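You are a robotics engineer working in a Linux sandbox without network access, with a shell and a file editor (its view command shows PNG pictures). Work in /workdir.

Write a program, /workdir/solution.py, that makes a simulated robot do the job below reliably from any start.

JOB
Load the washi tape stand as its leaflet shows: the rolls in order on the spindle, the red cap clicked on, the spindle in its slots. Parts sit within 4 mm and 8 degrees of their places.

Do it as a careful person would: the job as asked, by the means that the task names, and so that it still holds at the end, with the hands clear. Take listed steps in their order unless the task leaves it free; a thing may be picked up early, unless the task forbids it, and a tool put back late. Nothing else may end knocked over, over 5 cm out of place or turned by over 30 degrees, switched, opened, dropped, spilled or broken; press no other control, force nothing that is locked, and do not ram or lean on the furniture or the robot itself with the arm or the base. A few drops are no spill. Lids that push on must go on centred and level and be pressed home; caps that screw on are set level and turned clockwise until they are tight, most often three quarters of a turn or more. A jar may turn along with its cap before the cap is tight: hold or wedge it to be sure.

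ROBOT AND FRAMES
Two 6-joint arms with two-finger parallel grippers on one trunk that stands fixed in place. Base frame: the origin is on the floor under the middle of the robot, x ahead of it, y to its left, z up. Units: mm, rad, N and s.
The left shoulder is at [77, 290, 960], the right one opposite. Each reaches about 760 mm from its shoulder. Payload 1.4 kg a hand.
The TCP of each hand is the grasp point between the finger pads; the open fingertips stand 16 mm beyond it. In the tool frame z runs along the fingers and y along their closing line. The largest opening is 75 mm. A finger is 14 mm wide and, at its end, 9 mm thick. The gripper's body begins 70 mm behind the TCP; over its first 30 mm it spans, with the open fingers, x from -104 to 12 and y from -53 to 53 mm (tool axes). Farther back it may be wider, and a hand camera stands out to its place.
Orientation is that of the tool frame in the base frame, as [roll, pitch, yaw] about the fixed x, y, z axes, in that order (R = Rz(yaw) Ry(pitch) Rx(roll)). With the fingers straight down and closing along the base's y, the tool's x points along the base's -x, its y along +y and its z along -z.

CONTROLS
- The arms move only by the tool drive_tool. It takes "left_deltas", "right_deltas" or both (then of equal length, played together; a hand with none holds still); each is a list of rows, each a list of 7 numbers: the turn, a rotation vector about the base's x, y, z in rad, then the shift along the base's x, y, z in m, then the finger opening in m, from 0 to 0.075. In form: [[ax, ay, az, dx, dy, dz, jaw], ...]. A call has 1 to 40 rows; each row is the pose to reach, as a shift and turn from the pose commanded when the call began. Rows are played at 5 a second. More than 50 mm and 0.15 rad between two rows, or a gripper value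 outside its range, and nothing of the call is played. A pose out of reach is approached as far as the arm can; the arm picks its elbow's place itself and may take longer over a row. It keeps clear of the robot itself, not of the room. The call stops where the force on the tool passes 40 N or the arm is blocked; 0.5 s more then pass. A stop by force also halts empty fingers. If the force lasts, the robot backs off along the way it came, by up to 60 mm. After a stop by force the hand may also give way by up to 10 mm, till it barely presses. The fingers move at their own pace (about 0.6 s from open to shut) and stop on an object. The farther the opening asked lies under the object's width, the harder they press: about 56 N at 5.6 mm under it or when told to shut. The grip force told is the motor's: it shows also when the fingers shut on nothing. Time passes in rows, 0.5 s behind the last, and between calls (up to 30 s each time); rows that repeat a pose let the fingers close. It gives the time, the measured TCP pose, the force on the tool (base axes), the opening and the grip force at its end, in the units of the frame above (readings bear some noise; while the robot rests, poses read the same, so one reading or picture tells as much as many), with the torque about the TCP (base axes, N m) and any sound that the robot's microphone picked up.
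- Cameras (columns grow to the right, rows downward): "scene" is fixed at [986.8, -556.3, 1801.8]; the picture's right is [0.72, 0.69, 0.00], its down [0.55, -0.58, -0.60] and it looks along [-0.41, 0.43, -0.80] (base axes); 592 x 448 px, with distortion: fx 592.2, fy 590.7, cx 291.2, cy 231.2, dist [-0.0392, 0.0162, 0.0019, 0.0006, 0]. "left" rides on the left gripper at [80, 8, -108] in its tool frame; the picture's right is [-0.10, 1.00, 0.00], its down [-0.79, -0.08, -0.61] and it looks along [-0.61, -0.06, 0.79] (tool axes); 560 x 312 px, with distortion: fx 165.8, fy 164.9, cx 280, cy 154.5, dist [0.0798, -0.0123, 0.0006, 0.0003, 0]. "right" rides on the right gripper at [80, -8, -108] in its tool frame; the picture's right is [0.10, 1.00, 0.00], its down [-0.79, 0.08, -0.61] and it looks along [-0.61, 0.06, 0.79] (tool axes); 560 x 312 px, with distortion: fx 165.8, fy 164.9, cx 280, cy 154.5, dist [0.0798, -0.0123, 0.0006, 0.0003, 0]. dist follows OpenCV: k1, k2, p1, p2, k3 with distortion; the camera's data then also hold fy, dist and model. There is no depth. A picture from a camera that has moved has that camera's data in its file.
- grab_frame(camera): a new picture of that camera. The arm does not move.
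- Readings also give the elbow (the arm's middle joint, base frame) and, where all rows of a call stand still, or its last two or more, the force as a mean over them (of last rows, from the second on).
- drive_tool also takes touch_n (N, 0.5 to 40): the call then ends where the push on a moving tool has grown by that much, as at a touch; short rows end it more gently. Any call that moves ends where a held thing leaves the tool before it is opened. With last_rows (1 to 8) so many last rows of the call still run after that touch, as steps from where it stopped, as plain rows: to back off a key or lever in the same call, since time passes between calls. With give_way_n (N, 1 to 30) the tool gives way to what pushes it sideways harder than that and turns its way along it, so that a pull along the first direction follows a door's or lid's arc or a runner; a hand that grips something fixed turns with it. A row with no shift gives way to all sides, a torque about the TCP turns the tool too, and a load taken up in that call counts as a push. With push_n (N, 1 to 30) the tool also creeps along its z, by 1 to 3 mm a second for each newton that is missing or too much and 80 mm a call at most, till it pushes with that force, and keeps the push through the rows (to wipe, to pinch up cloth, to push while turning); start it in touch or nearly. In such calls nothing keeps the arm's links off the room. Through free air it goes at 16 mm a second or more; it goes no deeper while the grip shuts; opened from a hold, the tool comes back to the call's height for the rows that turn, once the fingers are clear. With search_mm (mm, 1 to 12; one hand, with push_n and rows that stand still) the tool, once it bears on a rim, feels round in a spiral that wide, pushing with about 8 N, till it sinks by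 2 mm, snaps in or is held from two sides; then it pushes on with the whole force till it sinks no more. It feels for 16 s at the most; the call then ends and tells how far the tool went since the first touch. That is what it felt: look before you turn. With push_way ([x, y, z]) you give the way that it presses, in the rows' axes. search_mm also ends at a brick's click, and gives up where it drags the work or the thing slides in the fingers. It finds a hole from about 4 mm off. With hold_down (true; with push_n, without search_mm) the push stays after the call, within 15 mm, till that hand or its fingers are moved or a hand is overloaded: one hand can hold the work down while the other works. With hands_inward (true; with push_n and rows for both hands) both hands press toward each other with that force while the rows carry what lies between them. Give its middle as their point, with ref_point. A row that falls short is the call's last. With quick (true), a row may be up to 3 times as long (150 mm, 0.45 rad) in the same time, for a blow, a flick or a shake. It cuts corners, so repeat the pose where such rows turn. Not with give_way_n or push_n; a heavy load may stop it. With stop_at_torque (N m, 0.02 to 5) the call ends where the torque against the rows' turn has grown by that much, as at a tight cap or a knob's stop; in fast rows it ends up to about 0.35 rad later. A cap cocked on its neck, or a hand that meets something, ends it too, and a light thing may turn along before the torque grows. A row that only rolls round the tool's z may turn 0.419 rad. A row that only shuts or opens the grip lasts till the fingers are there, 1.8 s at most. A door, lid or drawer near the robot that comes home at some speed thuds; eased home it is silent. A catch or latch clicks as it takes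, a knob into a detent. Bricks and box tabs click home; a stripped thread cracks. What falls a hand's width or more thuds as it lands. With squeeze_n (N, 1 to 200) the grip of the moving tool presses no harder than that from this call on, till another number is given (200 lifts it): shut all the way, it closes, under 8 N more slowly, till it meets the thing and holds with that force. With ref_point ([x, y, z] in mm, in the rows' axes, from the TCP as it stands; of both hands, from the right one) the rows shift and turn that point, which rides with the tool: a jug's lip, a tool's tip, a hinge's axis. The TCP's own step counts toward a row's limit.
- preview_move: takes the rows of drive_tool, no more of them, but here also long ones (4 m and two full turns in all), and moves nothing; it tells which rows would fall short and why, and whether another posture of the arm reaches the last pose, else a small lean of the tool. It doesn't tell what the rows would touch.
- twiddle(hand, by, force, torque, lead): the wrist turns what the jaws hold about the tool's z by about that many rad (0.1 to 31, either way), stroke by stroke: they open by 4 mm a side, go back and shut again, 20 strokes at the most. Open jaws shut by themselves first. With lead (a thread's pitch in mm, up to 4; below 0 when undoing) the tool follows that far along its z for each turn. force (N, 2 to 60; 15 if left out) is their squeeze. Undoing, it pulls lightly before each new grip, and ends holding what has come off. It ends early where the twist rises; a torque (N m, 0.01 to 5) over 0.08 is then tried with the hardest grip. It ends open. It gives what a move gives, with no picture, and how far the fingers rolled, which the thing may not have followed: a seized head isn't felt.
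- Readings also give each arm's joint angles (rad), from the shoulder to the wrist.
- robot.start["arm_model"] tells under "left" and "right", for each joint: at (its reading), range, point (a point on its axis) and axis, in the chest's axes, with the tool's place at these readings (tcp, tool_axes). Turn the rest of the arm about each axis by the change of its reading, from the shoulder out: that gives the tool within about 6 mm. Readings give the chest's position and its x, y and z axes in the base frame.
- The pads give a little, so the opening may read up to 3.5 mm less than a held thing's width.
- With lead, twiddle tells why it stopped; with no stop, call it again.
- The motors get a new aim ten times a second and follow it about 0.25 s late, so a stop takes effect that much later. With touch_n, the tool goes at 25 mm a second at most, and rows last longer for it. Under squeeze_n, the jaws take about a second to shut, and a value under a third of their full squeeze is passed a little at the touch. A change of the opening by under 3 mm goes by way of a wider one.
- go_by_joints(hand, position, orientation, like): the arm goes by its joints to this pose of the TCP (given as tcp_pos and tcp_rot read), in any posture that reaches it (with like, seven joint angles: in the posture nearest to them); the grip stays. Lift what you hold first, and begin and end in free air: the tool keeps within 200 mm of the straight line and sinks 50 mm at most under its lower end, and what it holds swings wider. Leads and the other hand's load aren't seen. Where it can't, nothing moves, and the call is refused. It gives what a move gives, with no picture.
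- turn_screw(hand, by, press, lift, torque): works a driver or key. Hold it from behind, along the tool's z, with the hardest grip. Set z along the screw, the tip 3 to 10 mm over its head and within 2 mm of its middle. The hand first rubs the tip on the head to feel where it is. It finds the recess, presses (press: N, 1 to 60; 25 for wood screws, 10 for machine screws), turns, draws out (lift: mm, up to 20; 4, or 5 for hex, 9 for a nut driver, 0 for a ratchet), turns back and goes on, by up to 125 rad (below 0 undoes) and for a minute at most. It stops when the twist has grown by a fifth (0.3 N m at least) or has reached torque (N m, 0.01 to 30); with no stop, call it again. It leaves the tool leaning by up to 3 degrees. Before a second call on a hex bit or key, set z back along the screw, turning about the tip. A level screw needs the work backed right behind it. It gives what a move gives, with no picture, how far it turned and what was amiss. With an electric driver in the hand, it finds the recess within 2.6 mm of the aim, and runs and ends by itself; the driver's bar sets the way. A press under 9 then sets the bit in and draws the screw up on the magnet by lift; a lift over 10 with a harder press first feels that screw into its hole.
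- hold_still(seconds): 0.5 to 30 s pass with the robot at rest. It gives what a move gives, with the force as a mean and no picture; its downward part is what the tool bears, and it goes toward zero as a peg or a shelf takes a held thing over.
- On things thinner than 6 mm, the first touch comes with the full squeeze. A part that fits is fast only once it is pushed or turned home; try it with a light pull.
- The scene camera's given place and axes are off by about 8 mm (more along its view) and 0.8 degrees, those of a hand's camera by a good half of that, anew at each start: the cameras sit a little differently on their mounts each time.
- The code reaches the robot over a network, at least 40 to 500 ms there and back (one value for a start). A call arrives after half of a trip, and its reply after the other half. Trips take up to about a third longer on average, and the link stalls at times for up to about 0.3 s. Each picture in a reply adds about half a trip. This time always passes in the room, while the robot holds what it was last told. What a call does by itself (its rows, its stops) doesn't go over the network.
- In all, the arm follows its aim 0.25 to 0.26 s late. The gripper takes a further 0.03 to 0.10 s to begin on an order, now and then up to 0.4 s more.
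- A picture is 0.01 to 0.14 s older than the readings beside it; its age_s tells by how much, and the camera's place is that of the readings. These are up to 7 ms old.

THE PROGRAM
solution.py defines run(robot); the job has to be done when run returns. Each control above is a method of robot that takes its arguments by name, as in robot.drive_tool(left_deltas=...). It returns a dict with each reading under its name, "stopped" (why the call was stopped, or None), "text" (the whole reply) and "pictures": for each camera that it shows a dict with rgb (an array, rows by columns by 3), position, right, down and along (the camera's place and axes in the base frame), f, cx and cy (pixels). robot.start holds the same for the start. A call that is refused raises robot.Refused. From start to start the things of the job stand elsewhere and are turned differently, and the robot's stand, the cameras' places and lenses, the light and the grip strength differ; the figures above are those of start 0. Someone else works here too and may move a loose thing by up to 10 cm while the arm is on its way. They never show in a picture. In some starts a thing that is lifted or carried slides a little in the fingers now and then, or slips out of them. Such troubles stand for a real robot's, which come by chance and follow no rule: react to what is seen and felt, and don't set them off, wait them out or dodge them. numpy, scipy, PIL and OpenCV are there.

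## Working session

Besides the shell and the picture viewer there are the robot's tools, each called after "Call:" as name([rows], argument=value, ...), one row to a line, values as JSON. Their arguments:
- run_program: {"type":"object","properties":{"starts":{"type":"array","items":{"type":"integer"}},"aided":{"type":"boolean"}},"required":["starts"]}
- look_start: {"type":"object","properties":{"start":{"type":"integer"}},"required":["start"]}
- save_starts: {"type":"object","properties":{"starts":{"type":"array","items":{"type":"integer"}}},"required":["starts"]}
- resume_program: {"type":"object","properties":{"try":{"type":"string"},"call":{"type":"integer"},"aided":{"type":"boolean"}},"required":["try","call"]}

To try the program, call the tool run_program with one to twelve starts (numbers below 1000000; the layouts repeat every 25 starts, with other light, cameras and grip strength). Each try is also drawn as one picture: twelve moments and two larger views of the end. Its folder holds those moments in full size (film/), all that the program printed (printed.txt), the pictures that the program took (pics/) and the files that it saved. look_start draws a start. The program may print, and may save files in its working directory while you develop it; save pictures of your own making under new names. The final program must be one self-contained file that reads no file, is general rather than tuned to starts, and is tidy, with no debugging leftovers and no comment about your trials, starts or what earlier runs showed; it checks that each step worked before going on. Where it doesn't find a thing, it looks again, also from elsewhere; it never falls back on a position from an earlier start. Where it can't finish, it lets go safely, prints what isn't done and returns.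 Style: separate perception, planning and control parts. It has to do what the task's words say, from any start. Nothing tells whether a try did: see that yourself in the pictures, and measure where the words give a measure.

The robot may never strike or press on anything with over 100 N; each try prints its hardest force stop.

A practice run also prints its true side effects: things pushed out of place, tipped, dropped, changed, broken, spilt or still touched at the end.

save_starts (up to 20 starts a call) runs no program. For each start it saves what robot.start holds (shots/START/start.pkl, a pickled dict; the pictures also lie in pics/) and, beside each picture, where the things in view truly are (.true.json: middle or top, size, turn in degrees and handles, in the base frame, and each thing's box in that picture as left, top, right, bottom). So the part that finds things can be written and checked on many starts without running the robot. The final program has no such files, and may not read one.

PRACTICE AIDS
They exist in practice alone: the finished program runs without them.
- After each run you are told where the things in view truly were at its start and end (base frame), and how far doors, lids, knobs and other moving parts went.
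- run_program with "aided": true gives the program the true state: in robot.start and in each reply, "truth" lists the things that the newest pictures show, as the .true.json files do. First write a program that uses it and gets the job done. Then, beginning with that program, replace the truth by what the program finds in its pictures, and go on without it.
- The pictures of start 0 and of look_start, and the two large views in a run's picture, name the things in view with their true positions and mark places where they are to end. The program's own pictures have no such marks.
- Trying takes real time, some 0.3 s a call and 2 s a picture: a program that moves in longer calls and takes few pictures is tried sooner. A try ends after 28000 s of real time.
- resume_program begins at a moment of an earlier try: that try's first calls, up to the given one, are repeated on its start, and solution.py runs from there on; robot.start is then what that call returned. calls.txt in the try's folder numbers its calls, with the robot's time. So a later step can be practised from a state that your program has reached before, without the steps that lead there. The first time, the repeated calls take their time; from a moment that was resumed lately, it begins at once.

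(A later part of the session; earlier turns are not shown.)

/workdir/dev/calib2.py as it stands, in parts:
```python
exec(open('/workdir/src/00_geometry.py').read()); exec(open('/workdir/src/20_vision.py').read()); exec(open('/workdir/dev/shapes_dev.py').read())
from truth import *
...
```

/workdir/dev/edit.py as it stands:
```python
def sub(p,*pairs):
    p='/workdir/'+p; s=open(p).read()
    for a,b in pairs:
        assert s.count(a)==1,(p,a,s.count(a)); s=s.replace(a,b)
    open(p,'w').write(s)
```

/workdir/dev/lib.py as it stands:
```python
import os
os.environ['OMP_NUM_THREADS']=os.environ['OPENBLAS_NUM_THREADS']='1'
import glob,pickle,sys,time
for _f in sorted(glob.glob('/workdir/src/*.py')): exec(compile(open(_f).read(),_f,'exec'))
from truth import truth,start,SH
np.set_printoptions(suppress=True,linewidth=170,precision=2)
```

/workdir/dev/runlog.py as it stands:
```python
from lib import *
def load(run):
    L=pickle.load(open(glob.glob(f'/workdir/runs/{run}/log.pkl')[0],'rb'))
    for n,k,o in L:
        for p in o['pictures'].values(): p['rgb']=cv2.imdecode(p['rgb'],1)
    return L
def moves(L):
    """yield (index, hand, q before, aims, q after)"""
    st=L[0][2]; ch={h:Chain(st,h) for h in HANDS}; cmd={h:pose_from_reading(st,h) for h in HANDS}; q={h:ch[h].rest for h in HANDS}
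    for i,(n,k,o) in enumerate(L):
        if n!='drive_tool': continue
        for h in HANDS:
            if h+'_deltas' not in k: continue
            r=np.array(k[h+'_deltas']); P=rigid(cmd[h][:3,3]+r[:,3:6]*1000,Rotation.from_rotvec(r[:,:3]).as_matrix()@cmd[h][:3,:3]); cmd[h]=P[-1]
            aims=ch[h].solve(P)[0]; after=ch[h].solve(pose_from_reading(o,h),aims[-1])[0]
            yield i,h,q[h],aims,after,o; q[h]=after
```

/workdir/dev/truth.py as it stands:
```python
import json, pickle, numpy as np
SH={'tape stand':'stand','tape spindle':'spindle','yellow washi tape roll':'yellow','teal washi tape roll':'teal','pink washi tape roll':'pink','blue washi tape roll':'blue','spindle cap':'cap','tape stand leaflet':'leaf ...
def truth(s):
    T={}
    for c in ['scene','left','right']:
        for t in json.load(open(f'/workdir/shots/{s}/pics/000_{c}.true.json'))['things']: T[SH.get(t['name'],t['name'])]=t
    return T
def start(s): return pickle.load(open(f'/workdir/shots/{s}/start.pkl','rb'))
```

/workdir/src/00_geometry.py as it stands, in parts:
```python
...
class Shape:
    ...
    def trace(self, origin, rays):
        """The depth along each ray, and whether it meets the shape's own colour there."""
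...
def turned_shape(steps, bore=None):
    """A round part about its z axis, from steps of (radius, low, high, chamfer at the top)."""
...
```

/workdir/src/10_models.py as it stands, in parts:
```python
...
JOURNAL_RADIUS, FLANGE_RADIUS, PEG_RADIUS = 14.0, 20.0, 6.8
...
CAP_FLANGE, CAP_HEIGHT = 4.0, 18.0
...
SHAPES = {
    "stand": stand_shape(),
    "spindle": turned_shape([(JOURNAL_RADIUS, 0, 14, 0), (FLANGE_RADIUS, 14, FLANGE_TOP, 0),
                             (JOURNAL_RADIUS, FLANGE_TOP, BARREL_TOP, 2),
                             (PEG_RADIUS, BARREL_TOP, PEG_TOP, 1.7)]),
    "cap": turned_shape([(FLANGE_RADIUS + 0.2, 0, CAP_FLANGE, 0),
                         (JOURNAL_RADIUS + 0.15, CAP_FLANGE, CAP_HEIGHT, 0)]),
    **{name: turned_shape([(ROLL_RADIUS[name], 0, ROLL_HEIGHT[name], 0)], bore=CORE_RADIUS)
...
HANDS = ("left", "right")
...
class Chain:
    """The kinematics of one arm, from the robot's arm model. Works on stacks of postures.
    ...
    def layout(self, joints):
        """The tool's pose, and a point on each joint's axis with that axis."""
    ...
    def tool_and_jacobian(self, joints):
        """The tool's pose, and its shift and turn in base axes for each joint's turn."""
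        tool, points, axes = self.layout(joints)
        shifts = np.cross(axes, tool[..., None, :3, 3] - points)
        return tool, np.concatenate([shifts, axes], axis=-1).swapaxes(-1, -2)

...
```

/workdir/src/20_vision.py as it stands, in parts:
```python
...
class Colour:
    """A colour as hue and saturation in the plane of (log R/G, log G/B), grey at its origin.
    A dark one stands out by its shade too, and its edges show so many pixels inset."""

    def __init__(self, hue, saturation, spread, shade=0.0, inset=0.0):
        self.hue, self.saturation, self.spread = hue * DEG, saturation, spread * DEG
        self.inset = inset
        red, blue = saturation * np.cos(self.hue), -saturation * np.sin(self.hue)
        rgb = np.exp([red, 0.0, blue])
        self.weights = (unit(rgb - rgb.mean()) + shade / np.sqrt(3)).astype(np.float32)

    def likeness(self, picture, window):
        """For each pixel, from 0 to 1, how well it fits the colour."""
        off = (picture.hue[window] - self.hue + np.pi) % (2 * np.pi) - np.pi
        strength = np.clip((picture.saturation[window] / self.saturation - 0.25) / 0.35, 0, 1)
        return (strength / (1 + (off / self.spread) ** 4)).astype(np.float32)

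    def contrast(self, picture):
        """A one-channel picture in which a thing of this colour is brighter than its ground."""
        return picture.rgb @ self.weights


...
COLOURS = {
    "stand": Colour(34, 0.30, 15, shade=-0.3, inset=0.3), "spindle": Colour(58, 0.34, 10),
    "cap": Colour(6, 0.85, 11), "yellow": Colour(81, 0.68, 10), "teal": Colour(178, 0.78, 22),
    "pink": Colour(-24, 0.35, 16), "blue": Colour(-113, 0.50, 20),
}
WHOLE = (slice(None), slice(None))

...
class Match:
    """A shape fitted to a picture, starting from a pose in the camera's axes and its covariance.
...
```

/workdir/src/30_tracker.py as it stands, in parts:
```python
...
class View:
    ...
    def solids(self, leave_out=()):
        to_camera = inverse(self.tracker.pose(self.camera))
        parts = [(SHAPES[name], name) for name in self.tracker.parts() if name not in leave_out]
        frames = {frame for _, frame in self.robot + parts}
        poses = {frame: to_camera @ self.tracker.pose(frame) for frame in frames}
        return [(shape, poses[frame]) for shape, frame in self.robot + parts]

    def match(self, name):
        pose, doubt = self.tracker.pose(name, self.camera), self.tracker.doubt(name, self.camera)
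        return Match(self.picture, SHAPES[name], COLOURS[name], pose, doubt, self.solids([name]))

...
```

```bash
cd /workdir && python3 - <<'EOF'
import sys; sys.path.insert(0,'dev')
from edit import sub
sub('src/10_models.py',('''turned_shape([(FLANGE_RADIUS + 0.2, 0, CAP_FLANGE, 0),
                         (JOURNAL_RADIUS + 0.15, CAP_FLANGE, CAP_HEIGHT, 0)]),''','''turned_shape([(FLANGE_RADIUS, 0, CAP_FLANGE, 0),
                         (JOURNAL_RADIUS, CAP_FLANGE, CAP_HEIGHT, 0)]),'''))
sub('src/20_vision.py',('''    "cap": Colour(6, 0.85, 11), "yellow": Colour(81, 0.68, 10), "teal": Colour(178, 0.78, 22),
    "pink": Colour(-24, 0.35, 16), "blue": Colour(-113, 0.50, 20),
}
''','''    "cap": Colour(6, 0.85, 11, inset=0.3), "yellow": Colour(81, 0.68, 10),
    "teal": Colour(178, 0.78, 22), "pink": Colour(-24, 0.35, 16), "blue": Colour(-113, 0.50, 20),
}
CAP_AGAINST_ROLLS = Colour(6, 0.85, 11, inset=-0.5)
'''),('''    A dark one stands out by its shade too, and its edges show so many pixels inset."""''','''    A dark one stands out by its shade too. Blur makes its edges show so many pixels inset."""'''))
sub('src/30_tracker.py',('''        return Match(self.picture, SHAPES[name], COLOURS[name], pose, doubt, self.solids([name]))''','''        fitted = name == "cap" and self.tracker.parent[name] == "spindle"
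        colour = CAP_AGAINST_ROLLS if fitted else COLOURS[name]
        return Match(self.picture, SHAPES[name], colour, pose, doubt, self.solids([name]))'''))
EOF
grep -n "PLAN spindle" runs/019_start6/trace.txt | head -2; awk '/PLAN spindle/{f=1} f' runs/019_start6/trace.txt | cut -c1-230 | head -75
```

```text
123:[127] PLAN spindle pick 1.7 left 35 [389.   7. 730.] 
133:[136] PLAN spindle deliver 0.5 left 36 [387.   9. 751.] [547.  78. 775.]
[127] PLAN spindle pick 1.7 left 35 [389.   7. 730.] 
[128]   travel left 2 [392.  14. 885.] miss [-1.3  1.3 -0.8] [ 0.5 -0.3 -0.5] F [-0.9, 0.1, -0.2]
[129]   look left  st36 ca86 bl41
[130]   settle miss [-0.4 -0.3 -0.4] [-0.1  0.  -0. ] F [1.5, 0.3, 0.7]
[131]   look left  st42 ca87 bl46
[132]   glide miss [ 0.5  0.3 -0.1] [-0.2 -0.1  0.1] F [0.3, 0.1, 0.0]
[133]   look left  st45!0.1 ca91 bl65
[134]   jaw 0 48.6
[135]   glide miss [-0.9  0.5 -2.7] [0.2 0.5 0. ] F [0.4, -0.3, -1.5]
[136]   look left  st41 ca91 bl54 | spindle-stand [-103.6  -68.2   42.9] tilt 0 grip 36 [-46.   0.  78.] TRUE [-103.  -68.   42.] tilt 1/0
[136] PLAN spindle deliver 0.5 left 36 [387.   9. 751.] [547.  78. 775.]
[137]   travel left 4 [453.  76. 839.] miss [-4.   0.5 -4.4] [ 0.   1.3 -0.2] F [-0.7, 0.9, -1.6]
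[139]   look left  st72 ca84 bl31!0.5 | spindle-stand [-3.6  2.  67.5] tilt 89 grip 36 [-47.   1.  77.] TRUE [-4.  1. 63.] tilt 85/0
[139]   look scene st82 sp49 ye71 te89 pi75 bl48 | spindle-stand [-4.   0.6 66.2] tilt 88 grip 35 [-44.  -2.  78.] TRUE [-4.  1. 63.] tilt 85/0
[142]   settle miss [ 0.7 -0.3  0.9] [-0.  -0.1  0.1] F [-0.8, 0.2, -1.4]
[143]   look left  st81 ca84 bl24!0.5 | spindle-stand [ 2.6  0.6 56.3] tilt 90 grip 35 [-45.  -2.  78.] TRUE [ 5.  1. 54.] tilt 87/0
[144]   glide miss [-0.3  0.4 -0.1] [-0.  -0.   0.2] F [0.4, -0.6, -1.7]
[145]   look left  st58 ca83 bl18!0.4 | spindle-stand [ 3.1  1.1 28.1] tilt 90 grip 35 [-45.  -2.  79.] TRUE [ 4.  1. 26.] tilt 89/0
[146]   glide miss [0.  0.6 6.8] [ 0.3 -0.2 -0.2] F [-2.8, 2.2, 3.1]
[147]   look left  st56 ca87 bl0!0.2 | spindle-stand [ 2.6  0.5 20.4] tilt 90 grip 35 [-45.  -2.  78.] TRUE [ 4.  1. 18.] tilt 88/0
[147] SETBACK the spindle did not go into the slots
[149]   glide miss [ 0.5 -0.9 -0.3] [-0.2 -0.1 -0.2] F [0.7, 0.4, -2.6]
[152]   look scene st75 sp66 ye74 te85 pi90 bl35 | spindle-stand [ 4.  -1.4 77. ] tilt 89 grip 34 [-43.  -3.  80.] TRUE [ 7. -1. 75.] tilt 88/0
[152]   look left  st73 ca85 bl28!0.5 | spindle-stand [ 4.  -2.2 77.6] tilt 89 grip 34 [-43.  -3.  79.] TRUE [ 7. -1. 75.] tilt 88/0
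[152]   look right st62 ye53 te62 pi60 | spindle-stand [ 4.  -2.2 77.4] tilt 89 grip 34 [-43.  -3.  79.] TRUE [ 7. -1. 75.] tilt 88/0
[152] SURVEY st(491, 76, 761) lost 
[152] PLAN spindle deliver 0.5 left 34 [549.  76. 838.] [547.  79. 775.]
[153]   travel left 2 [457.  77. 844.] miss [-0.3  1.   0.1] [0.2 0.2 0. ] F [-1.1, 1.0, -1.3]
[155]   look left  st78 ca84 bl28!0.5 | spindle-stand [ 2.4  1.5 74. ] tilt 90 grip 34 [-43.  -3.  79.] TRUE [ 5.  2. 71.] tilt 88/0
[155]   look scene st77 sp65 ye74 te82 pi82 bl40 | spindle-stand [ 2.5  1.4 73.8] tilt 90 grip 34 [-43.  -3.  79.] TRUE [ 5.  2. 71.] tilt 88/0
[156]   settle miss [ 0.2 -0.1 -0. ] [-0.1  0.1 -0.1] F [0.6, 0.2, -1.2]
[157]   look left  st83 ca87 bl24!0.5 | spindle-stand [ 1.3  0.1 55.9] tilt 90 grip 34 [-43.  -3.  79.] TRUE [ 4.  1. 54.] tilt 88/0
[158]   glide miss [ 0.1 -0.  -0.2] [-0.1 -0.   0.1] F [-0.1, -0.2, -1.9]
[159]   look left  st54 ca83 bl16!0.4 | spindle-stand [ 1.7  0.3 28.1] tilt 90 grip 34 [-43.  -2.  80.] TRUE [ 4.  0. 26.] tilt 89/0
[160]   glide miss [1.7 0.2 9.2] [ 1.1 -0.7 -0.4] F [-2.7, 2.2, 4.0]
[161]   look left  st56 ca76 bl0!0.3 | spindle-stand [ 3.5  0.1 22.9] tilt 91 grip 34 [-43.  -2.  80.] TRUE [ 4.  1. 21.] tilt 90/0
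[161] SETBACK the spindle did not go into the slots
[163]   glide miss [ 0.6 -1.   0.8] [-0.1 -0.1 -0.1] F [1.1, -0.3, -1.1]
[166]   look scene st81 sp70 ye83 te84 pi77 bl48 | spindle-stand [ 3.5 -1.6 77.5] tilt 91 grip 34 [-43.  -3.  80.] TRUE [ 5. -1. 75.] tilt 89/0
[166]   look left  st80 ca85 bl20!0.6 | spindle-stand [ 3.7 -1.5 77.3] tilt 91 grip 34 [-43.  -3.  80.] TRUE [ 5. -1. 75.] tilt 89/0
[166]   look right st61 sp0!0.1 ye44 te73 pi76 | spindle-stand [ 4.  -1.8 77.4] tilt 91 grip 34 [-43.  -4.  80.] TRUE [ 5. -1. 75.] tilt 89/0
[166] SURVEY st(491, 77, 761) lost 
[166] PLAN spindle deliver 0.7 left 34 [549.  76. 840.] [547.  79. 775.]
[167]   travel left 2 [455.  76. 842.] miss [-1.6 -0.3 -1.8] [ 0.2  0.3 -0.2] F [0.6, -0.6, -0.6]
[169]   look left  st81 ca85 bl32!0.5 | spindle-stand [ 0.3 -1.7 72.5] tilt 90 grip 34 [-44.  -3.  79.] TRUE [ 1. -1. 71.] tilt 88/0
[169]   look scene st81 sp76 ye75 te84 pi77 bl56 | spindle-stand [-0.3 -1.7 72. ] tilt 89 grip 34 [-42.  -3.  79.] TRUE [ 1. -1. 71.] tilt 88/0
[172]   settle miss [ 0.  -0.1 -0.5] [ 0.  -0.1  0. ] F [0.2, 0.2, -2.3]
[173]   look left  st83 ca86 bl26!0.6 | spindle-stand [ 5.1  1.6 56. ] tilt 90 grip 34 [-42.  -3.  79.] TRUE [ 7.  3. 54.] tilt 89/0
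[176]   settle miss [-0.4 -0.7 -0.3] [0.1 0.1 0. ] F [0.3, -0.9, -0.8]
[177]   look left  st83 ca85 bl23!0.6 | spindle-stand [ 4.3 -0.8 55.9] tilt 90 grip 34 [-43.  -3.  79.] TRUE [ 6.  0. 54.] tilt 89/0
[178]   glide miss [ 0.  -0.5  6.2] [-0.2 -0.4 -0.2] F [-3.6, 1.1, 2.2]
[179]   look left  st60 ca90 bl17!0.4 | spindle-stand [ 4.4 -1.8 34.4] tilt 90 grip 34 [-43.  -3.  79.] TRUE [ 5. -1. 37.] tilt 94/0
[180]   glide miss [ 3.8 -4.5 10.4] [-0.8 -1.6 -0.1] F [-4.4, 0.7, 2.2]
[181]   retry left ['cap']
[181]   look left  st15!0.9 ca59 bl11!0.4 | spindle-stand [11.7 -4.  24.1] tilt 93 grip 35 [-45.  -3.  81.] TRUE [ 4.  0. 30.] tilt 103/1
[181]   find stand  False [491.  77. 730.]
[182]   look scene st52 sp11!0.2 ye18!0.9 te31!1.0 pi8!1.0 bl13!0.3 | spindle-stand [11.7 -4.  24.1] tilt 93 grip 35 [-45.  -3.  81.] TRUE [ 4.  0. 31.] tilt 103/0
[182] SETBACK the spindle did not go into the slots
[184]   glide miss [ 1.3 -1.9  0.5] [-0.2 -0.2 -0.1] F [1.1, -0.3, -1.1]
[187]   look scene st51 sp67 ye73 te88 pi69 bl38 | spindle-stand [ 9.1 -3.8 79.5] tilt 96 grip 39 [-49.   0.  76.] TRUE [ 5. -2. 80.] tilt 97/0
[187]   retry left ['cap']
[187]   look left  st30!0.9 ca91 bl23!0.6 | spindle-stand [ 8.7 -4.3 80. ] tilt 96 grip 39 [-49.   0.  76.] TRUE [ 5. -2. 80.] tilt 97/0
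[187]   look right st49 ye44 te74 pi59 | spindle-stand [ 8.9 -4.7 80.3] tilt 96 grip 39 [-49.  -0.  76.] TRUE [ 5. -2. 80.] tilt 97/0
[187] SURVEY st(491, 77, 761) lost 
[187] PLAN spindle deliver 0.4 left 39 [553.  76. 847.] [547.  79. 775.]
[188]   travel left 2 [458.  76. 844.] miss [-0.1 -0.8 -0.3] [-0.1 -0.3  0.2] F [-0.1, 0.7, -2.3]
[190]   retry left ['cap']
[190]   look left  st70!0.9 ca91 bl33!0.6 | spindle-stand [ 1.9 -0.4 74.5] tilt 91 grip 39 [-49.   1.  74.] TRUE [-1.  1. 74.] tilt 91/0
[190]   look scene st54 sp65 ca0!0.1 ye79 te85 pi87 bl0!0.2 | spindle-stand [ 2.  -1.  73.9] tilt 90 grip 39 [-49.   0.  75.] TRUE [-1.  1. 74.] tilt 91/0
[192]   settle miss [0.5 0.4 0.2] [0.1 0.  0.1] F [0.0, -0.2, -1.1]
[193]   retry left ['cap']
[193]   look left  st42!1.0 ca92 bl33!0.6 | spindle-stand [ 3.2  0.3 56.6] tilt 90 grip 39 [-49.  -0.  74.] TRUE [ 1.  4. 56.] tilt 91/0
[193]   find stand  False [491.  77. 730.]
[194]   look scene st49 sp73 ye75 te88 pi76 bl0!0.2 | spindle-stand [ 4.   0.7 57.3] tilt 90 grip 39 [-49.   0.  75.] TRUE [ 1.  4. 56.] tilt 91/0
[195]   settle miss [-0.1 -0.4 -0.3] [-0.2  0.1 -0.1] F [0.0, 0.9, -1.2]
```

```bash
cd /workdir && sed -n 1,62p runs/019_start2/trace.txt | cut -c1-220
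```

```text
[0] SURVEY st(364, 213, 761) sp(560, 164, 783) ca(418, 126, 738) ye(348, -181, 737) te(359, -52, 742) pi(358, 50, 737) bl(477, 50, 739) lost 
[0] PLAN yellow pick 0.3 left 28 [ 349. -182.  730.] 
[1]   travel right 2 [ 237. -315. 1016.] miss [-2.9  0.1  1.2] [ 0.2  0.1 -0.1] F [-0.7, 0.1, 0.8]
[2]   travel left 2 [ 346. -178.  790.] miss [-1.9  0.4 -0. ] [0.1 0.3 0.2] F [-1.4, 2.7, 0.1]
[3]   look left  ye97
[6]   settle miss [-0.2 -0.4  0. ] [ 0.  -0.   0.1] F [0.8, -0.2, -0.5]
[7]   look left  ye95
[8]   glide miss [-1.5  0.5  0.4] [ 0.   0.3 -0.1] F [-2.6, 2.1, 0.7]
[9]   look left  ye91
[10]   jaw 0 46.2
[11]   glide miss [-0.9  1.9 -5.1] [0.5 0.4 0. ] F [2.7, -1.8, -1.5]
[12]   look left  ye94 | yellow-spindle [-214.  -345.1  -26.1] tilt 1 grip 28 [ 6.  0. 21.] TRUE [-214. -344.  -26.] tilt 1/0
[12] PLAN yellow deliver 0.0 left 28 [ 351. -184.  750.] [565. 161. 765.]
[13]   travel left 2 [560. 165. 894.] miss [-0.7  2.4 -4.2] [0.3 0.7 0.1] F [0.1, -0.5, -1.4]
[15]   look left  sp95 ye94 bl99 | yellow-spindle [-0.2  1.2 96.5] tilt 1 grip 28 [ 6.  0. 21.] TRUE [-1.  1. 97.] tilt 1/0
[15]   look scene st43 sp95 ca85 ye97 pi98 bl96 | yellow-spindle [-0.2  1.3 96.5] tilt 1 grip 28 [ 6.  0. 21.] TRUE [-1.  1. 97.] tilt 1/0
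[18]   settle miss [-0.1 -0.  -2.6] [ 0.1  0.5 -0.1] F [2.2, -0.8, 0.1]
[19]   look left  sp93 ye92 bl95 | yellow-spindle [-0.7  0.5 63.1] tilt 1 grip 28 [ 6. -0. 21.] TRUE [-1.  0. 64.] tilt 0/0
[20]   glide miss [13.  -2.  12.5] [-0.6 -2.7  0.2] F [3.8, -0.7, 3.9]
[21]   look left  sp66 ye93 bl97 | yellow-spindle [12.9 -2.  50.4] tilt 3 grip 28 [ 6. -0. 21.] TRUE [ 8. -1. 50.] tilt 3/6
[21] SETBACK the yellow roll did not go over the spindle
[23]   glide miss [ 0.4  0.6 -2.3] [ 0.  0. -0.] F [-0.4, -0.1, -0.6]
[26]   look scene st43 sp93 ca85 ye98 pi99 bl96 | yellow-spindle [12.8 -1.6 80.5] tilt 3 grip 28 [ 6. -0. 21.] TRUE [13. -2. 81.] tilt 3/0
[26]   look left  sp97 ye91 bl98 | yellow-spindle [12.9 -2.  80.1] tilt 3 grip 28 [ 6. -0. 21.] TRUE [13. -2. 81.] tilt 3/0
[26]   look right st77 sp81 te90 bl74 | yellow-spindle [12.8 -2.  80.1] tilt 3 grip 28 [ 6. -0. 21.] TRUE [13. -2. 81.] tilt 3/0
[26] SURVEY st(367, 209, 760) sp(563, 161, 783) ca(421, 123, 738) te(362, -55, 742) pi(361, 47, 737) bl(480, 47, 739) lost 
[26] PLAN yellow deliver 0.0 left 28 [577. 159. 856.] [564. 161. 765.]
[27]   travel left 2 [559. 163. 896.] miss [-0.4  0.2 -2.5] [-0.   0.1  0.3] F [-1.7, -0.3, -1.0]
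[29]   look left  sp95 ye94 bl96 | yellow-spindle [ 0.1  0.7 98.1] tilt 0 grip 28 [ 6. -0. 21.] TRUE [ 0.  1. 99.] tilt 0/0
[29]   look scene st43 sp94 ca85 ye95 pi97 bl94 | yellow-spindle [ 0.1  0.6 98.2] tilt 0 grip 28 [ 6. -0. 21.] TRUE [ 0.  1. 99.] tilt 0/0
[32]   settle miss [ 0.4 -1.5  1.4] [-0.2 -0.1  0.2] F [-0.6, -0.6, -0.3]
[33]   look left  sp94 ye91 bl97 | yellow-spindle [-0.1 -2.5 66.8] tilt 0 grip 28 [ 6. -0. 21.] TRUE [ 0. -2. 67.] tilt 1/0
[36]   settle miss [ 0.9 -0.5 -0.5] [ 0.   0.3 -0.1] F [-2.2, 0.4, -0.4]
[37]   look left  sp92 ye89 bl99 | yellow-spindle [ 0.6 -0.3 64.5] tilt 0 grip 28 [ 6. -0. 21.] TRUE [ 1.  0. 65.] tilt 0/0
[38]   glide miss [0.2 0.1 3.3] [-0.1  0.  -0. ] F [-1.6, 0.4, 0.3]
[39]   look left  sp90 ye94 bl91 | yellow-spindle [ 0.2 -0.  41.8] tilt 0 grip 28 [ 6. -0. 21.] TRUE [ 0.  0. 42.] tilt 0/0
[40]   glide miss [-0.5 -0.4  2.3] [-0.1  0.1 -0.1] F [0.1, -0.4, -0.4]
[41]   jaw 59 59.3
[42]   glide miss [-2.2 -0.1 -4.4] [ 0.1  0.5 -0. ] F [-0.7, 0.0, -0.8]
[43]   look left  sp75 ye98 bl96
[43] PLAN teal pick 0.0 left 20 [362. -56. 730.] 
[44]   travel left 2 [359. -55. 798.] miss [-1.6 -1.4  0.3] [-0.1  0.1  0.3] F [-0.3, 0.8, 0.1]
[45]   look left  te98 pi98 bl95
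[47]   settle miss [ 0.4 -0.5 -0.6] [-0.   0.1  0.3] F [-1.3, 0.3, -0.1]
[48]   look left  te98 pi95 bl93
[49]   glide miss [0.2 0.5 2. ] [-0.  -0.2  0.1] F [-0.9, 1.8, -0.3]
[50]   look left  te97 pi95 bl90
[51]   jaw 0 50.2
[52]   glide miss [-1.3  2.9 -3.1] [0.5 0.4 0.2] F [-0.7, 1.3, -0.5]
[53]   look left  te97 pi98 bl93 | teal-spindle [-202.1 -212.8  -19.3] tilt 1 grip 21 [ 7. -0. 26.] TRUE [-203. -214.  -19.] tilt 1/0
[53] PLAN teal deliver 0.0 left 21 [359. -52. 752.] [562. 161. 764.]
[54]   travel left 3 [558. 163. 892.] miss [-1.7  1.1  3.7] [-0.  -0.3  0.1] F [-2.7, 1.6, 0.2]
[56]   look left  sp82 ye98 te97 bl96 | teal-spindle [-0.9  1.  93.4] tilt 1 grip 20 [ 7. -0. 26.] TRUE [-1.  0. 95.] tilt 1/0
[56]   look scene st43 sp62 ca85 ye95 te96 pi96 bl94 | teal-spindle [-1.   1.1 93.6] tilt 1 grip 20 [ 7. -0. 26.] TRUE [-1.  0. 95.] tilt 1/0
[59]   settle miss [-3.   2.   0.6] [-0.   0.1  0.1] F [-3.9, 0.4, -1.1]
[60]   look left  sp57 ye98 te98 bl96 | teal-spindle [-2.9  1.  70.1] tilt 0 grip 20 [ 7. -0. 26.] TRUE [-3.  0. 71.] tilt 1/0
[63]   settle miss [ 1.6 -0.   4.2] [-0.2 -0.4  0.1] F [-0.5, -0.7, -0.3]
[64]   look left  sp64 ye98 te97 bl95 | teal-spindle [ 1.7  0.1 74.2] tilt 1 grip 21 [ 7. -0. 26.] TRUE [ 2. -1. 75.] tilt 1/0
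[67]   settle miss [-0.4 -0.7 -3. ] [-0.1  0.3 -0.1] F [-4.3, 1.3, -0.2]
[68]   look left  sp48 ye99 te98 bl98 | teal-spindle [-0.8 -0.6 66.8] tilt 0 grip 20 [ 7. -0. 26.] TRUE [-1. -2. 68.] tilt 0/0
[69]   glide miss [ 1.   0.1 -1.2] [0.2 0.1 0.2] F [1.6, 0.0, 0.6]
[70]   look left  sp48 ye98 te98 bl96 | teal-spindle [ 1.  -0.3 42.3] tilt 0 grip 21 [ 7. -0. 26.] TRUE [ 1.  0. 42.] tilt 1/1
```

```bash
cd /workdir && grep -h "glide miss" runs/019_*/trace.txt runs/018_*/trace.txt | python3 -c "
import sys,re,numpy as np
v=np.array([[float(x) for x in re.findall(r'-?\d+\.?\d*',l.split('miss')[1])[:3]] for l in sys.stdin])
h=np.hypot(v[:,0],v[:,1]); print(len(v),np.percentile(h,[50,75,90,95,99]),np.percentile(v[:,2],[1,5,25,50,75,95,99]))"; awk '/PLAN cap/{f=1} f' runs/019_start4/trace.txt | cut -c1-200 | head -30
```

```text
384 [1.02956301 1.74642492 2.65818591 3.46416728 4.87852378] [-7.57  -5.285 -2.3   -0.2    0.925  4.97  10.4  ]
[122] PLAN cap pick 3.0 right 35 [420. 206. 730.] 
[123]   travel right 3 [416. 198. 791.] miss [-0.8 -3.9 -2.7] [-0.8  0.4  0.1] F [-0.3, -2.3, 0.5]
[124]   look right st91 ca89
[126]   settle miss [-1.2 -0.3  0.6] [-0.1 -0.1 -0. ] F [-1.5, 0.0, 0.0]
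[127]   look right st86 ca86
[128]   glide miss [-1.8 -2.9 -5.2] [-0.9  0.6 -0.1] F [-1.5, -1.4, 0.1]
[129]   look right st71 ca91
[130]   glide miss [-1.9 -2.1 -4.9] [-0.7  0.6  0.1] F [-0.5, 0.0, -0.4]
[131]   jaw 0 37.3
[131] SETBACK the fingers did not close on the cap
[133]   jaw 50 49.9
[134]   glide miss [ 0.5  0.  -4.6] [-0.2  0.2  0. ] F [-1.5, -2.1, -1.4]
[137]   look scene st95 sp42 ca95 ye48 te72 pi50 bl80
[137]   look left  st61 ca75
[137]   look right st83 ca75
[137] SURVEY st(466, 79, 761) sp(528, -177, 783) ca(419, 205, 738) lost 
[137] PLAN cap pick 3.0 right 35 [420. 206. 730.] 
[138]   travel right 2 [418. 203. 797.] miss [0.7 1.6 3.7] [ 0.1 -0.1 -0. ] F [-0.3, 0.3, 0.8]
[139]   look right st82!0.1 ca88
[142]   settle miss [-0.1 -1.5 -0.8] [-0.2  0.1 -0.1] F [-3.0, -4.9, -0.2]
[143]   look right st87 ca87
[144]   glide miss [1.  1.2 3.6] [ 0.1 -0.1  0.1] F [-1.8, -3.0, 1.1]
[145]   look right st77 ca89
[146]   jaw 0 27.0
[147]   glide miss [ 0.4 -0.8 -5.4] [-0.2  0.1  0. ] F [2.1, 2.2, -0.5]
[148]   look right st85 ca96 | cap-spindle [-106.9  384.6  -25.8] tilt 2 grip 36 [11. -0. 26.] TRUE [-120.  378.  -25.] tilt 1/0
[148] PLAN cap deliver 2.4 right 36 [422. 206. 748.] [ 528. -178.  824.]
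[149]   travel right 3 [ 526. -180.  887.] miss [3.  0.2 1.5] [-0.1 -0.1 -0.2] F [2.0, 0.7, 1.5]
[151]   look right st92 sp40 ca97 te84 pi78 bl91 | cap-spindle [ 7.3  3.5 91.7] tilt 2 grip 36 [10. -0. 27.] TRUE [ 4.  2. 94.] tilt 2/0
[151]   look scene sp50 ca81 ye48 te73 pi48 bl76 | cap-spindle [ 5.1  2.9 93. ] tilt 2 grip 36 [11. -0. 25.] TRUE [ 4.  2. 94.] tilt 2/0
```

```bash
cd /workdir/dev && cat > t_lag.py <<'EOF'
from runlog import *
rows=[]
for run in sorted(glob.glob('/workdir/runs/019_*')+glob.glob('/workdir/runs/018_*')):
    run=run.split('/')[-1]; L=pickle.load(open(f'/workdir/runs/{run}/log.pkl','rb'))
    kinds={}
    for l in open(f'/workdir/runs/{run}/trace.txt'):
        p=l.split()
        if len(p)>1 and p[1] in('glide','travel','press','jaw'): kinds[int(p[0][1:-1])]=p[1]
    st=L[0][2]; ch={h:Chain(st,h) for h in HANDS}
    for i,h,q0,aims,q1,o in moves(L):
        k=kinds.get(i,'settle')
        if k in('press','jaw') or o['stopped'] or len(aims)<3: continue
        rows.append(dict(run=run,i=i,h=h,kind=k,q0=q0,aims=aims,q1=q1,J=ch[h].tool_and_jacobian(q1)[1],pts=ch[h].layout(q1),w=o[h+'_gripper_width'],F=o[h+'_force']))
pickle.dump(rows,open('/tmp/lag.pkl','wb')); print(len(rows))
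EOF
python3 t_lag.py && cat > t_lag2.py <<'EOF'
from lib import *
rows=pickle.load(open('/tmp/lag.pkl','rb'))
np.set_printoptions(precision=0)
for r in rows:
    if r['run']==sys.argv[1] and int(sys.argv[2])<=r['i']<=int(sys.argv[3]):
        led=r['aims'][-2]; d=np.sign(led-r['aims'][-1]).astype(int)
        print(r['i'],r['h'][0],r['kind'][:6].ljust(6),'n',len(r['aims']),'move',((r['q1']-r['q0'])*1000).round().astype(int),'lead',((led-r['aims'][-1])*1000).round().astype(int),'lag',((led-r['q1'])*1000).round().astype(int))
EOF
python3 t_lag2.py 019_start2 0 110
```

```text
1132
1 r travel n 19 move [ -804  -641   380   159   -51 -1385] lead [ -7 -22  19  19 -13 -12] lag [ -4 -13  18  10  -9 -12]
2 l travel n 19 move [ 590  937 -600 -800  -99 -611] lead [  7  22 -19 -19 -13 -12] lag [  5  25 -24 -20 -13 -19]
4 l settle n 7 move [-15  33 -21 -18  -2 -22] lead [  7  22  19 -19  13  12] lag [  7  21  15 -17  11  14]
5 l settle n 7 move [ 1 -8  1 -2 -2  1] lead [  7  22  18 -19  13  13] lag [  6  29  11 -14  12  14]
6 l settle n 7 move [ 0  9 -9  6  2  2] lead [  7  24  16 -17  13  13] lag [  5  25  16 -18  11  12]
8 l glide  n 7 move [  0  38  25 -59  -7   1] lead [  0  23  17 -18 -12   0] lag [ -1  28  11 -19  -9  -1]
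11 l glide  n 6 move [  0 -34 -20  65   0   0] lead [  0 -23 -17  18   0   0] lag [  0 -33 -19  15  -1   0]
13 l travel n 20 move [-757 -341  129  204   53  104] lead [ -6 -23  17  18  12  12] lag [ -3 -33  17  11  10  15]
16 l settle n 7 move [   1    3  129 -143    1    1] lead [  6  23  17 -18  12  12] lag [  7  35  -7 -10  11  14]
17 l settle n 7 move [  0  13 -23  10  -2  -1] lead [  7  27  11 -15  12  13] lag [  8  28   3 -14  13  16]
18 l settle n 7 move [ 1  8 -8  7  0  2] lead [  7  26  12 -16  13  13] lag [  8  18  13 -23  14  16]
20 l glide  n 9 move [   1   20   34 -112    9    1] lead [  0  23  15 -19  13   0] lag [ 2 25 41 -6 11  1]
23 l glide  n 5 move [ -1 -33 -62  95  -1  -1] lead [  0 -23 -15  19   0   0] lag [  2 -26 -25  25   1   3]
27 l travel n 5 move [  1 -22 -53 123  -4   0] lead [  0 -23 -15  19 -13 -14] lag [  1 -25 -27  24 -14 -16]
30 l settle n 7 move [  -1   26   88 -117   -2    1] lead [  7  23  15 -19  13  14] lag [ 11  20  16 -23  15  16]
31 l settle n 7 move [  6  -3  11 -11   6  -1] lead [  8  22  17 -20  14  14] lag [  7  22   8 -15  11  16]
32 l settle n 7 move [ -1   1 -10  10  -3   7] lead [  7  22  15 -17  13  14] lag [  5  22  15 -20  11   9]
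34 l settle n 7 move [ -7   2   4  -3   1 -12] lead [  7  22  17 -18  12  12] lag [ 10  21  14 -20  14  18]
35 l settle n 7 move [ 3 -5 10 -7  5  6] lead [  8  22  17 -18  13  14] lag [  9  26   5 -13  11  17]
36 l settle n 7 move [  1  14 -24  18  -4   0] lead [  8  24  14 -16  12  14] lag [  9  15  24 -26  13  17]
38 l glide  n 9 move [ -1  20  61 -86  -1   0] lead [  0  21  19 -20   0   0] lag [  2  22  24 -32   2   2]
40 l glide  n 11 move [   1   81   67 -143   -1   -1] lead [  0  21  19 -20   0   0] lag [  1  23  20 -30   2   4]
42 l glide  n 12 move [   1 -134 -223  367    0    1] lead [  0 -21 -19  20   0   0] lag [  0 -24 -31  24  -1   2]
44 l travel n 15 move [ 610   25  341 -237   47   78] lead [  8  21  19 -20  13  14] lag [  5  19  21 -23  12   7]
46 l settle n 7 move [ -4  33  15 -45  -5  -8] lead [  8  21  19 -20  13  14] lag [  7  22  13 -20  14  16]
47 l settle n 7 move [ -3   6 -10   2   1   4] lead [  7  22  17 -20  13  14] lag [  8  17  19 -21  14  11]
49 l glide  n 7 move [  1  49  27 -78   0  -4] lead [  0  20  19 -20   0 -13] lag [  1  25  14 -21  -2 -13]
52 l glide  n 6 move [ -2 -48 -14  73   1   2] lead [  0 -20 -19  20   0   0] lag [  2 -27 -25  16  -1  -1]
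54 l travel n 20 move [-597   79 -608  502  -21  -67] lead [ -7  20 -19  20 -13 -13] lag [ -6  36 -39  24 -14 -13]
57 l settle n 7 move [  4  22  51 -66   5   1] lead [  7  20  19 -20  13  13] lag [  6  20  15 -20  11  14]
58 l settle n 7 move [-1  5 -7  1 -3 -1] lead [  7  21  18 -19  13  13] lag [  6  17  21 -20  12  15]
59 l settle n 7 move [ -3 -18  32  -8  -1   2] lead [  7  21  19 -19  12  13] lag [  8  34  -8 -11  13  15]
61 l settle n 7 move [  3  19 -27   8   4  -1] lead [  7  26  13 -16  13  13] lag [  6  23  10 -15  13  16]
62 l settle n 7 move [ -2   5 -23  18   1   0] lead [  7  24  14 -17  13  14] lag [  8  15  36 -33  13  17]
63 l settle n 7 move [  0 -14  18 -13  -2   2] lead [  7  21  20 -22  13  14] lag [  9  22  31 -31  15  16]
65 l settle n 7 move [ -1  -3  32 -21  -2   1] lead [  8  22  23 -24  14  14] lag [ 10  27   6 -15  13  16]
66 l settle n 7 move [ 4 -6 -2  9  2  1] lead [  8  24  17 -19  13  14] lag [  6  37  -5 -14  10  15]
67 l settle n 7 move [ -2  19 -22   6  -6  -1] lead [  7  27  11 -17  12  13] lag [  7  25   3 -16  14  15]
69 l glide  n 8 move [  1  21  60 -84   9   2] lead [  0  25  12 -17  13   0] lag [  0  19  15 -22   9  -1]
71 l glide  n 11 move [   1   56   91 -151   -2    1] lead [  0  25  12 -17 -13   0] lag [ -2  21  23 -30 -14   1]
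73 l glide  n 11 move [  -1  -80 -242  331    1    1] lead [  0 -25 -12  17   0   0] lag [  1 -22 -34  24  -1   1]
75 l travel n 17 move [ 433 -348 1022 -660   24   72] lead [  7  25  12 -17  13  13] lag [  5  23   9 -22   8   8]
77 l settle n 7 move [ -3  43   8 -55 -10  -6] lead [  7  25  12 -17  13  13] lag [  9  23  15 -24  15  13]
79 l glide  n 7 move [  4  62  28 -92   0   1] lead [  8  23  15 -20   0   0] lag [  8  22  11 -21   1  -1]
82 l glide  n 6 move [  0 -61 -22  87  -1   0] lead [  0 -23 -15  20   0   0] lag [  1 -29 -14  14   2   1]
84 l travel n 19 move [ -426   310 -1006   690    72   187] lead [ -8  23 -15  20  14  13] lag [ -6  34 -43  28  12  14]
87 l settle n 7 move [  1   9  39 -55   6  -3] lead [  8  23  15 -20  14  13] lag [  8  32  11 -23  14  16]
88 l settle n 7 move [ 1 13 -4 -8 -1  1] lead [  8  26  16 -20  13  13] lag [  8  24  16 -16  14  16]
89 l settle n 7 move [ -1   6 -14  18  -1  -1] lead [  7  24  17 -18  13  14] lag [  9  15  33 -30  15  17]
91 l glide  n 9 move [ -1  11  80 -94  -1  -1] lead [  0  21  23 -22   0   0] lag [  3  17  26 -23   4   5]
93 l glide  n 7 move [ -2  20  55 -74  -7   0] lead [  0  21  23 -22 -14   0] lag [  1  27  16 -22 -11   3]
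95 l glide  n 9 move [   0  -50 -197  254    1    1] lead [  0 -21 -23  22   0   0] lag [  1 -21 -32  23   0   2]
97 l travel n 14 move [ 268  -53  479 -426  -60 -160] lead [  8  21  23 -22  14  14] lag [  6  17  24 -30  12   2]
99 l settle n 7 move [ -8  21  25 -49  -6 -15] lead [  8  21  23 -22  14  14] lag [ 11  22  16 -22  14  17]
100 l settle n 7 move [  1   9 -22   8  -3  -2] lead [  9  22  19 -21  14  14] lag [ 12  15  30 -28  16  19]
101 l settle n 7 move [  4 -15  22 -14   5   5] lead [  9  20  22 -22  14  15] lag [  9  26  14 -17  13  16]
103 l glide  n 7 move [  1  64   7 -63   0   0] lead [  0  23  19 -20   0   0] lag [  2  21  19 -20  -1   5]
106 l glide  n 6 move [  0 -40 -22  72   1   0] lead [  0 -23 -19  20   0   0] lag [  2 -33 -15  13  -1   3]
108 l travel n 15 move [-275   11 -472  448  -36 -107] lead [ -8  23 -19  20 -13 -14] lag [ -5  23 -18   9 -13 -15]
```

```bash
cd /workdir/dev && cat > t_lag3.py <<'EOF'
from lib import *
rows=pickle.load(open('/tmp/lag.pkl','rb'))
np.set_printoptions(precision=1)
for kind in('settle','glide'):
  R=[r for r in rows if r['kind']==kind and (kind=='settle' or (r['J']@(r['q1']-r['q0']))[2]<-5)]
  el=np.array([r['q1'][2] for r in R]); miss=np.array([r['q1']-r['aims'][-1] for r in R])*1000
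  # subtract per-run/hand mean as stand-in for the sag
  for key in {(r['run'],r['h']) for r in R}:
    m=np.array([(r['run'],r['h'])==key for r in R]); miss[m]-=np.median(miss[m],0)
  cart=np.array([r['J']@m/1000 for r,m in zip(R,miss)])
  for a,b in zip([.4,.7,.9,1.1,1.3,1.6,2],[.7,.9,1.1,1.3,1.6,2,3]):
    m=(el>=a)&(el<b)
    if m.sum()>3: print(kind,a,b,m.sum(),miss[m].std(0),'xy %.1f z %.1f'%(np.sqrt((cart[m,:2]**2).sum(1).mean()),cart[m,2].std()))
for run in sorted({r['run'] for r in rows}):
    R=[r for r in rows if r['kind']=='settle' and r['run']==run]
    d=np.array([b['q1']-b['aims'][-2]-a['q1']+a['aims'][-2] for a,b in zip(R,R[1:]) if b['i']==a['i']+1])*1000/2**.5
    print(run,len(R),d.std(0),np.mean([r['q1'][2] for r in R]).round(2))
print([round(r['q1'][2],2) for r in rows if r['run']=='019_start2' and 56<r['i']<68])
EOF
python3 t_lag3.py
```

```text
settle 0.4 0.7 13 [  1.9 130.6 179.2  66.8   5.3  66.4] xy 7.5 z 23.1
settle 0.7 0.9 41 [  9.6  88.6 148.5  77.5  16.5  44.7] xy 11.4 z 13.7
settle 0.9 1.1 130 [1.7 5.6 9.6 5.9 2.7 2.1] xy 1.5 z 1.8
settle 1.1 1.3 46 [17.4  8.6 19.6 10.4 11.8 16.1] xy 8.5 z 3.2
settle 1.3 1.6 108 [17.5 10.8 20.4 13.9 21.9 20.1] xy 7.2 z 3.4
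settle 1.6 2 161 [ 1.7 48.  68.  28.1  4.1 24.9] xy 13.2 z 3.0
settle 2 3 44 [17.6 10.8  8.8 17.4  9.   5. ] xy 10.6 z 3.3
glide 0.7 0.9 10 [10.8 30.7 89.4 66.4 17.6 16.2] xy 7.2 z 7.8
glide 0.9 1.1 36 [ 1.3 50.7 78.1 33.   3.3 25.9] xy 6.6 z 6.1
glide 1.1 1.3 30 [19.   3.1 11.8 10.1  6.8 16.4] xy 9.3 z 3.3
glide 1.3 1.6 54 [18.6  9.1 15.8 16.9 20.4 20.6] xy 7.3 z 3.8
glide 1.6 2 56 [ 8.1 55.  84.1 34.8 11.5 30.8] xy 16.8 z 3.4
glide 2 3 28 [16.4 19.9 14.9 21.6  9.9  7.5] xy 10.8 z 4.0
018_start7 68 [1.1 3.2 4.7 3.1 1.6 1.6] 1.57
018_start9 70 [1.8 4.7 5.8 4.1 1.6 2. ] 1.49
019_start1 38 [1.6 2.4 4.2 3.4 2.7 1.5] 1.55
019_start10 38 [1.3 4.3 7.2 4.  1.6 1.4] 1.29
019_start11 40 [1.5 3.4 6.2 4.4 2.  1.6] 1.23
019_start14 57 [1.9 5.2 9.4 6.5 1.9 2.3] 1.24
019_start2 60 [1.7 5.1 9.  5.3 1.8 2.1] 1.24
019_start20 8 [0.3 2.8 6.3 4.7 1.3 1.2] 1.58
019_start4 57 [1.1 2.9 4.5 2.8 1.6 1.3] 1.39
019_start5 35 [1.1 3.4 6.9 4.4 1.3 1.5] 1.24
019_start6 43 [0.9 2.1 3.  2.7 1.6 1.4] 1.64
019_start8 29 [0.9 2.9 2.5 2.  1.4 1.4] 1.47
[np.float64(1.01), np.float64(1.0), np.float64(1.04), np.float64(1.01), np.float64(0.99), np.float64(1.0), np.float64(1.04), np.float64(1.03), np.float64(1.01)]
```

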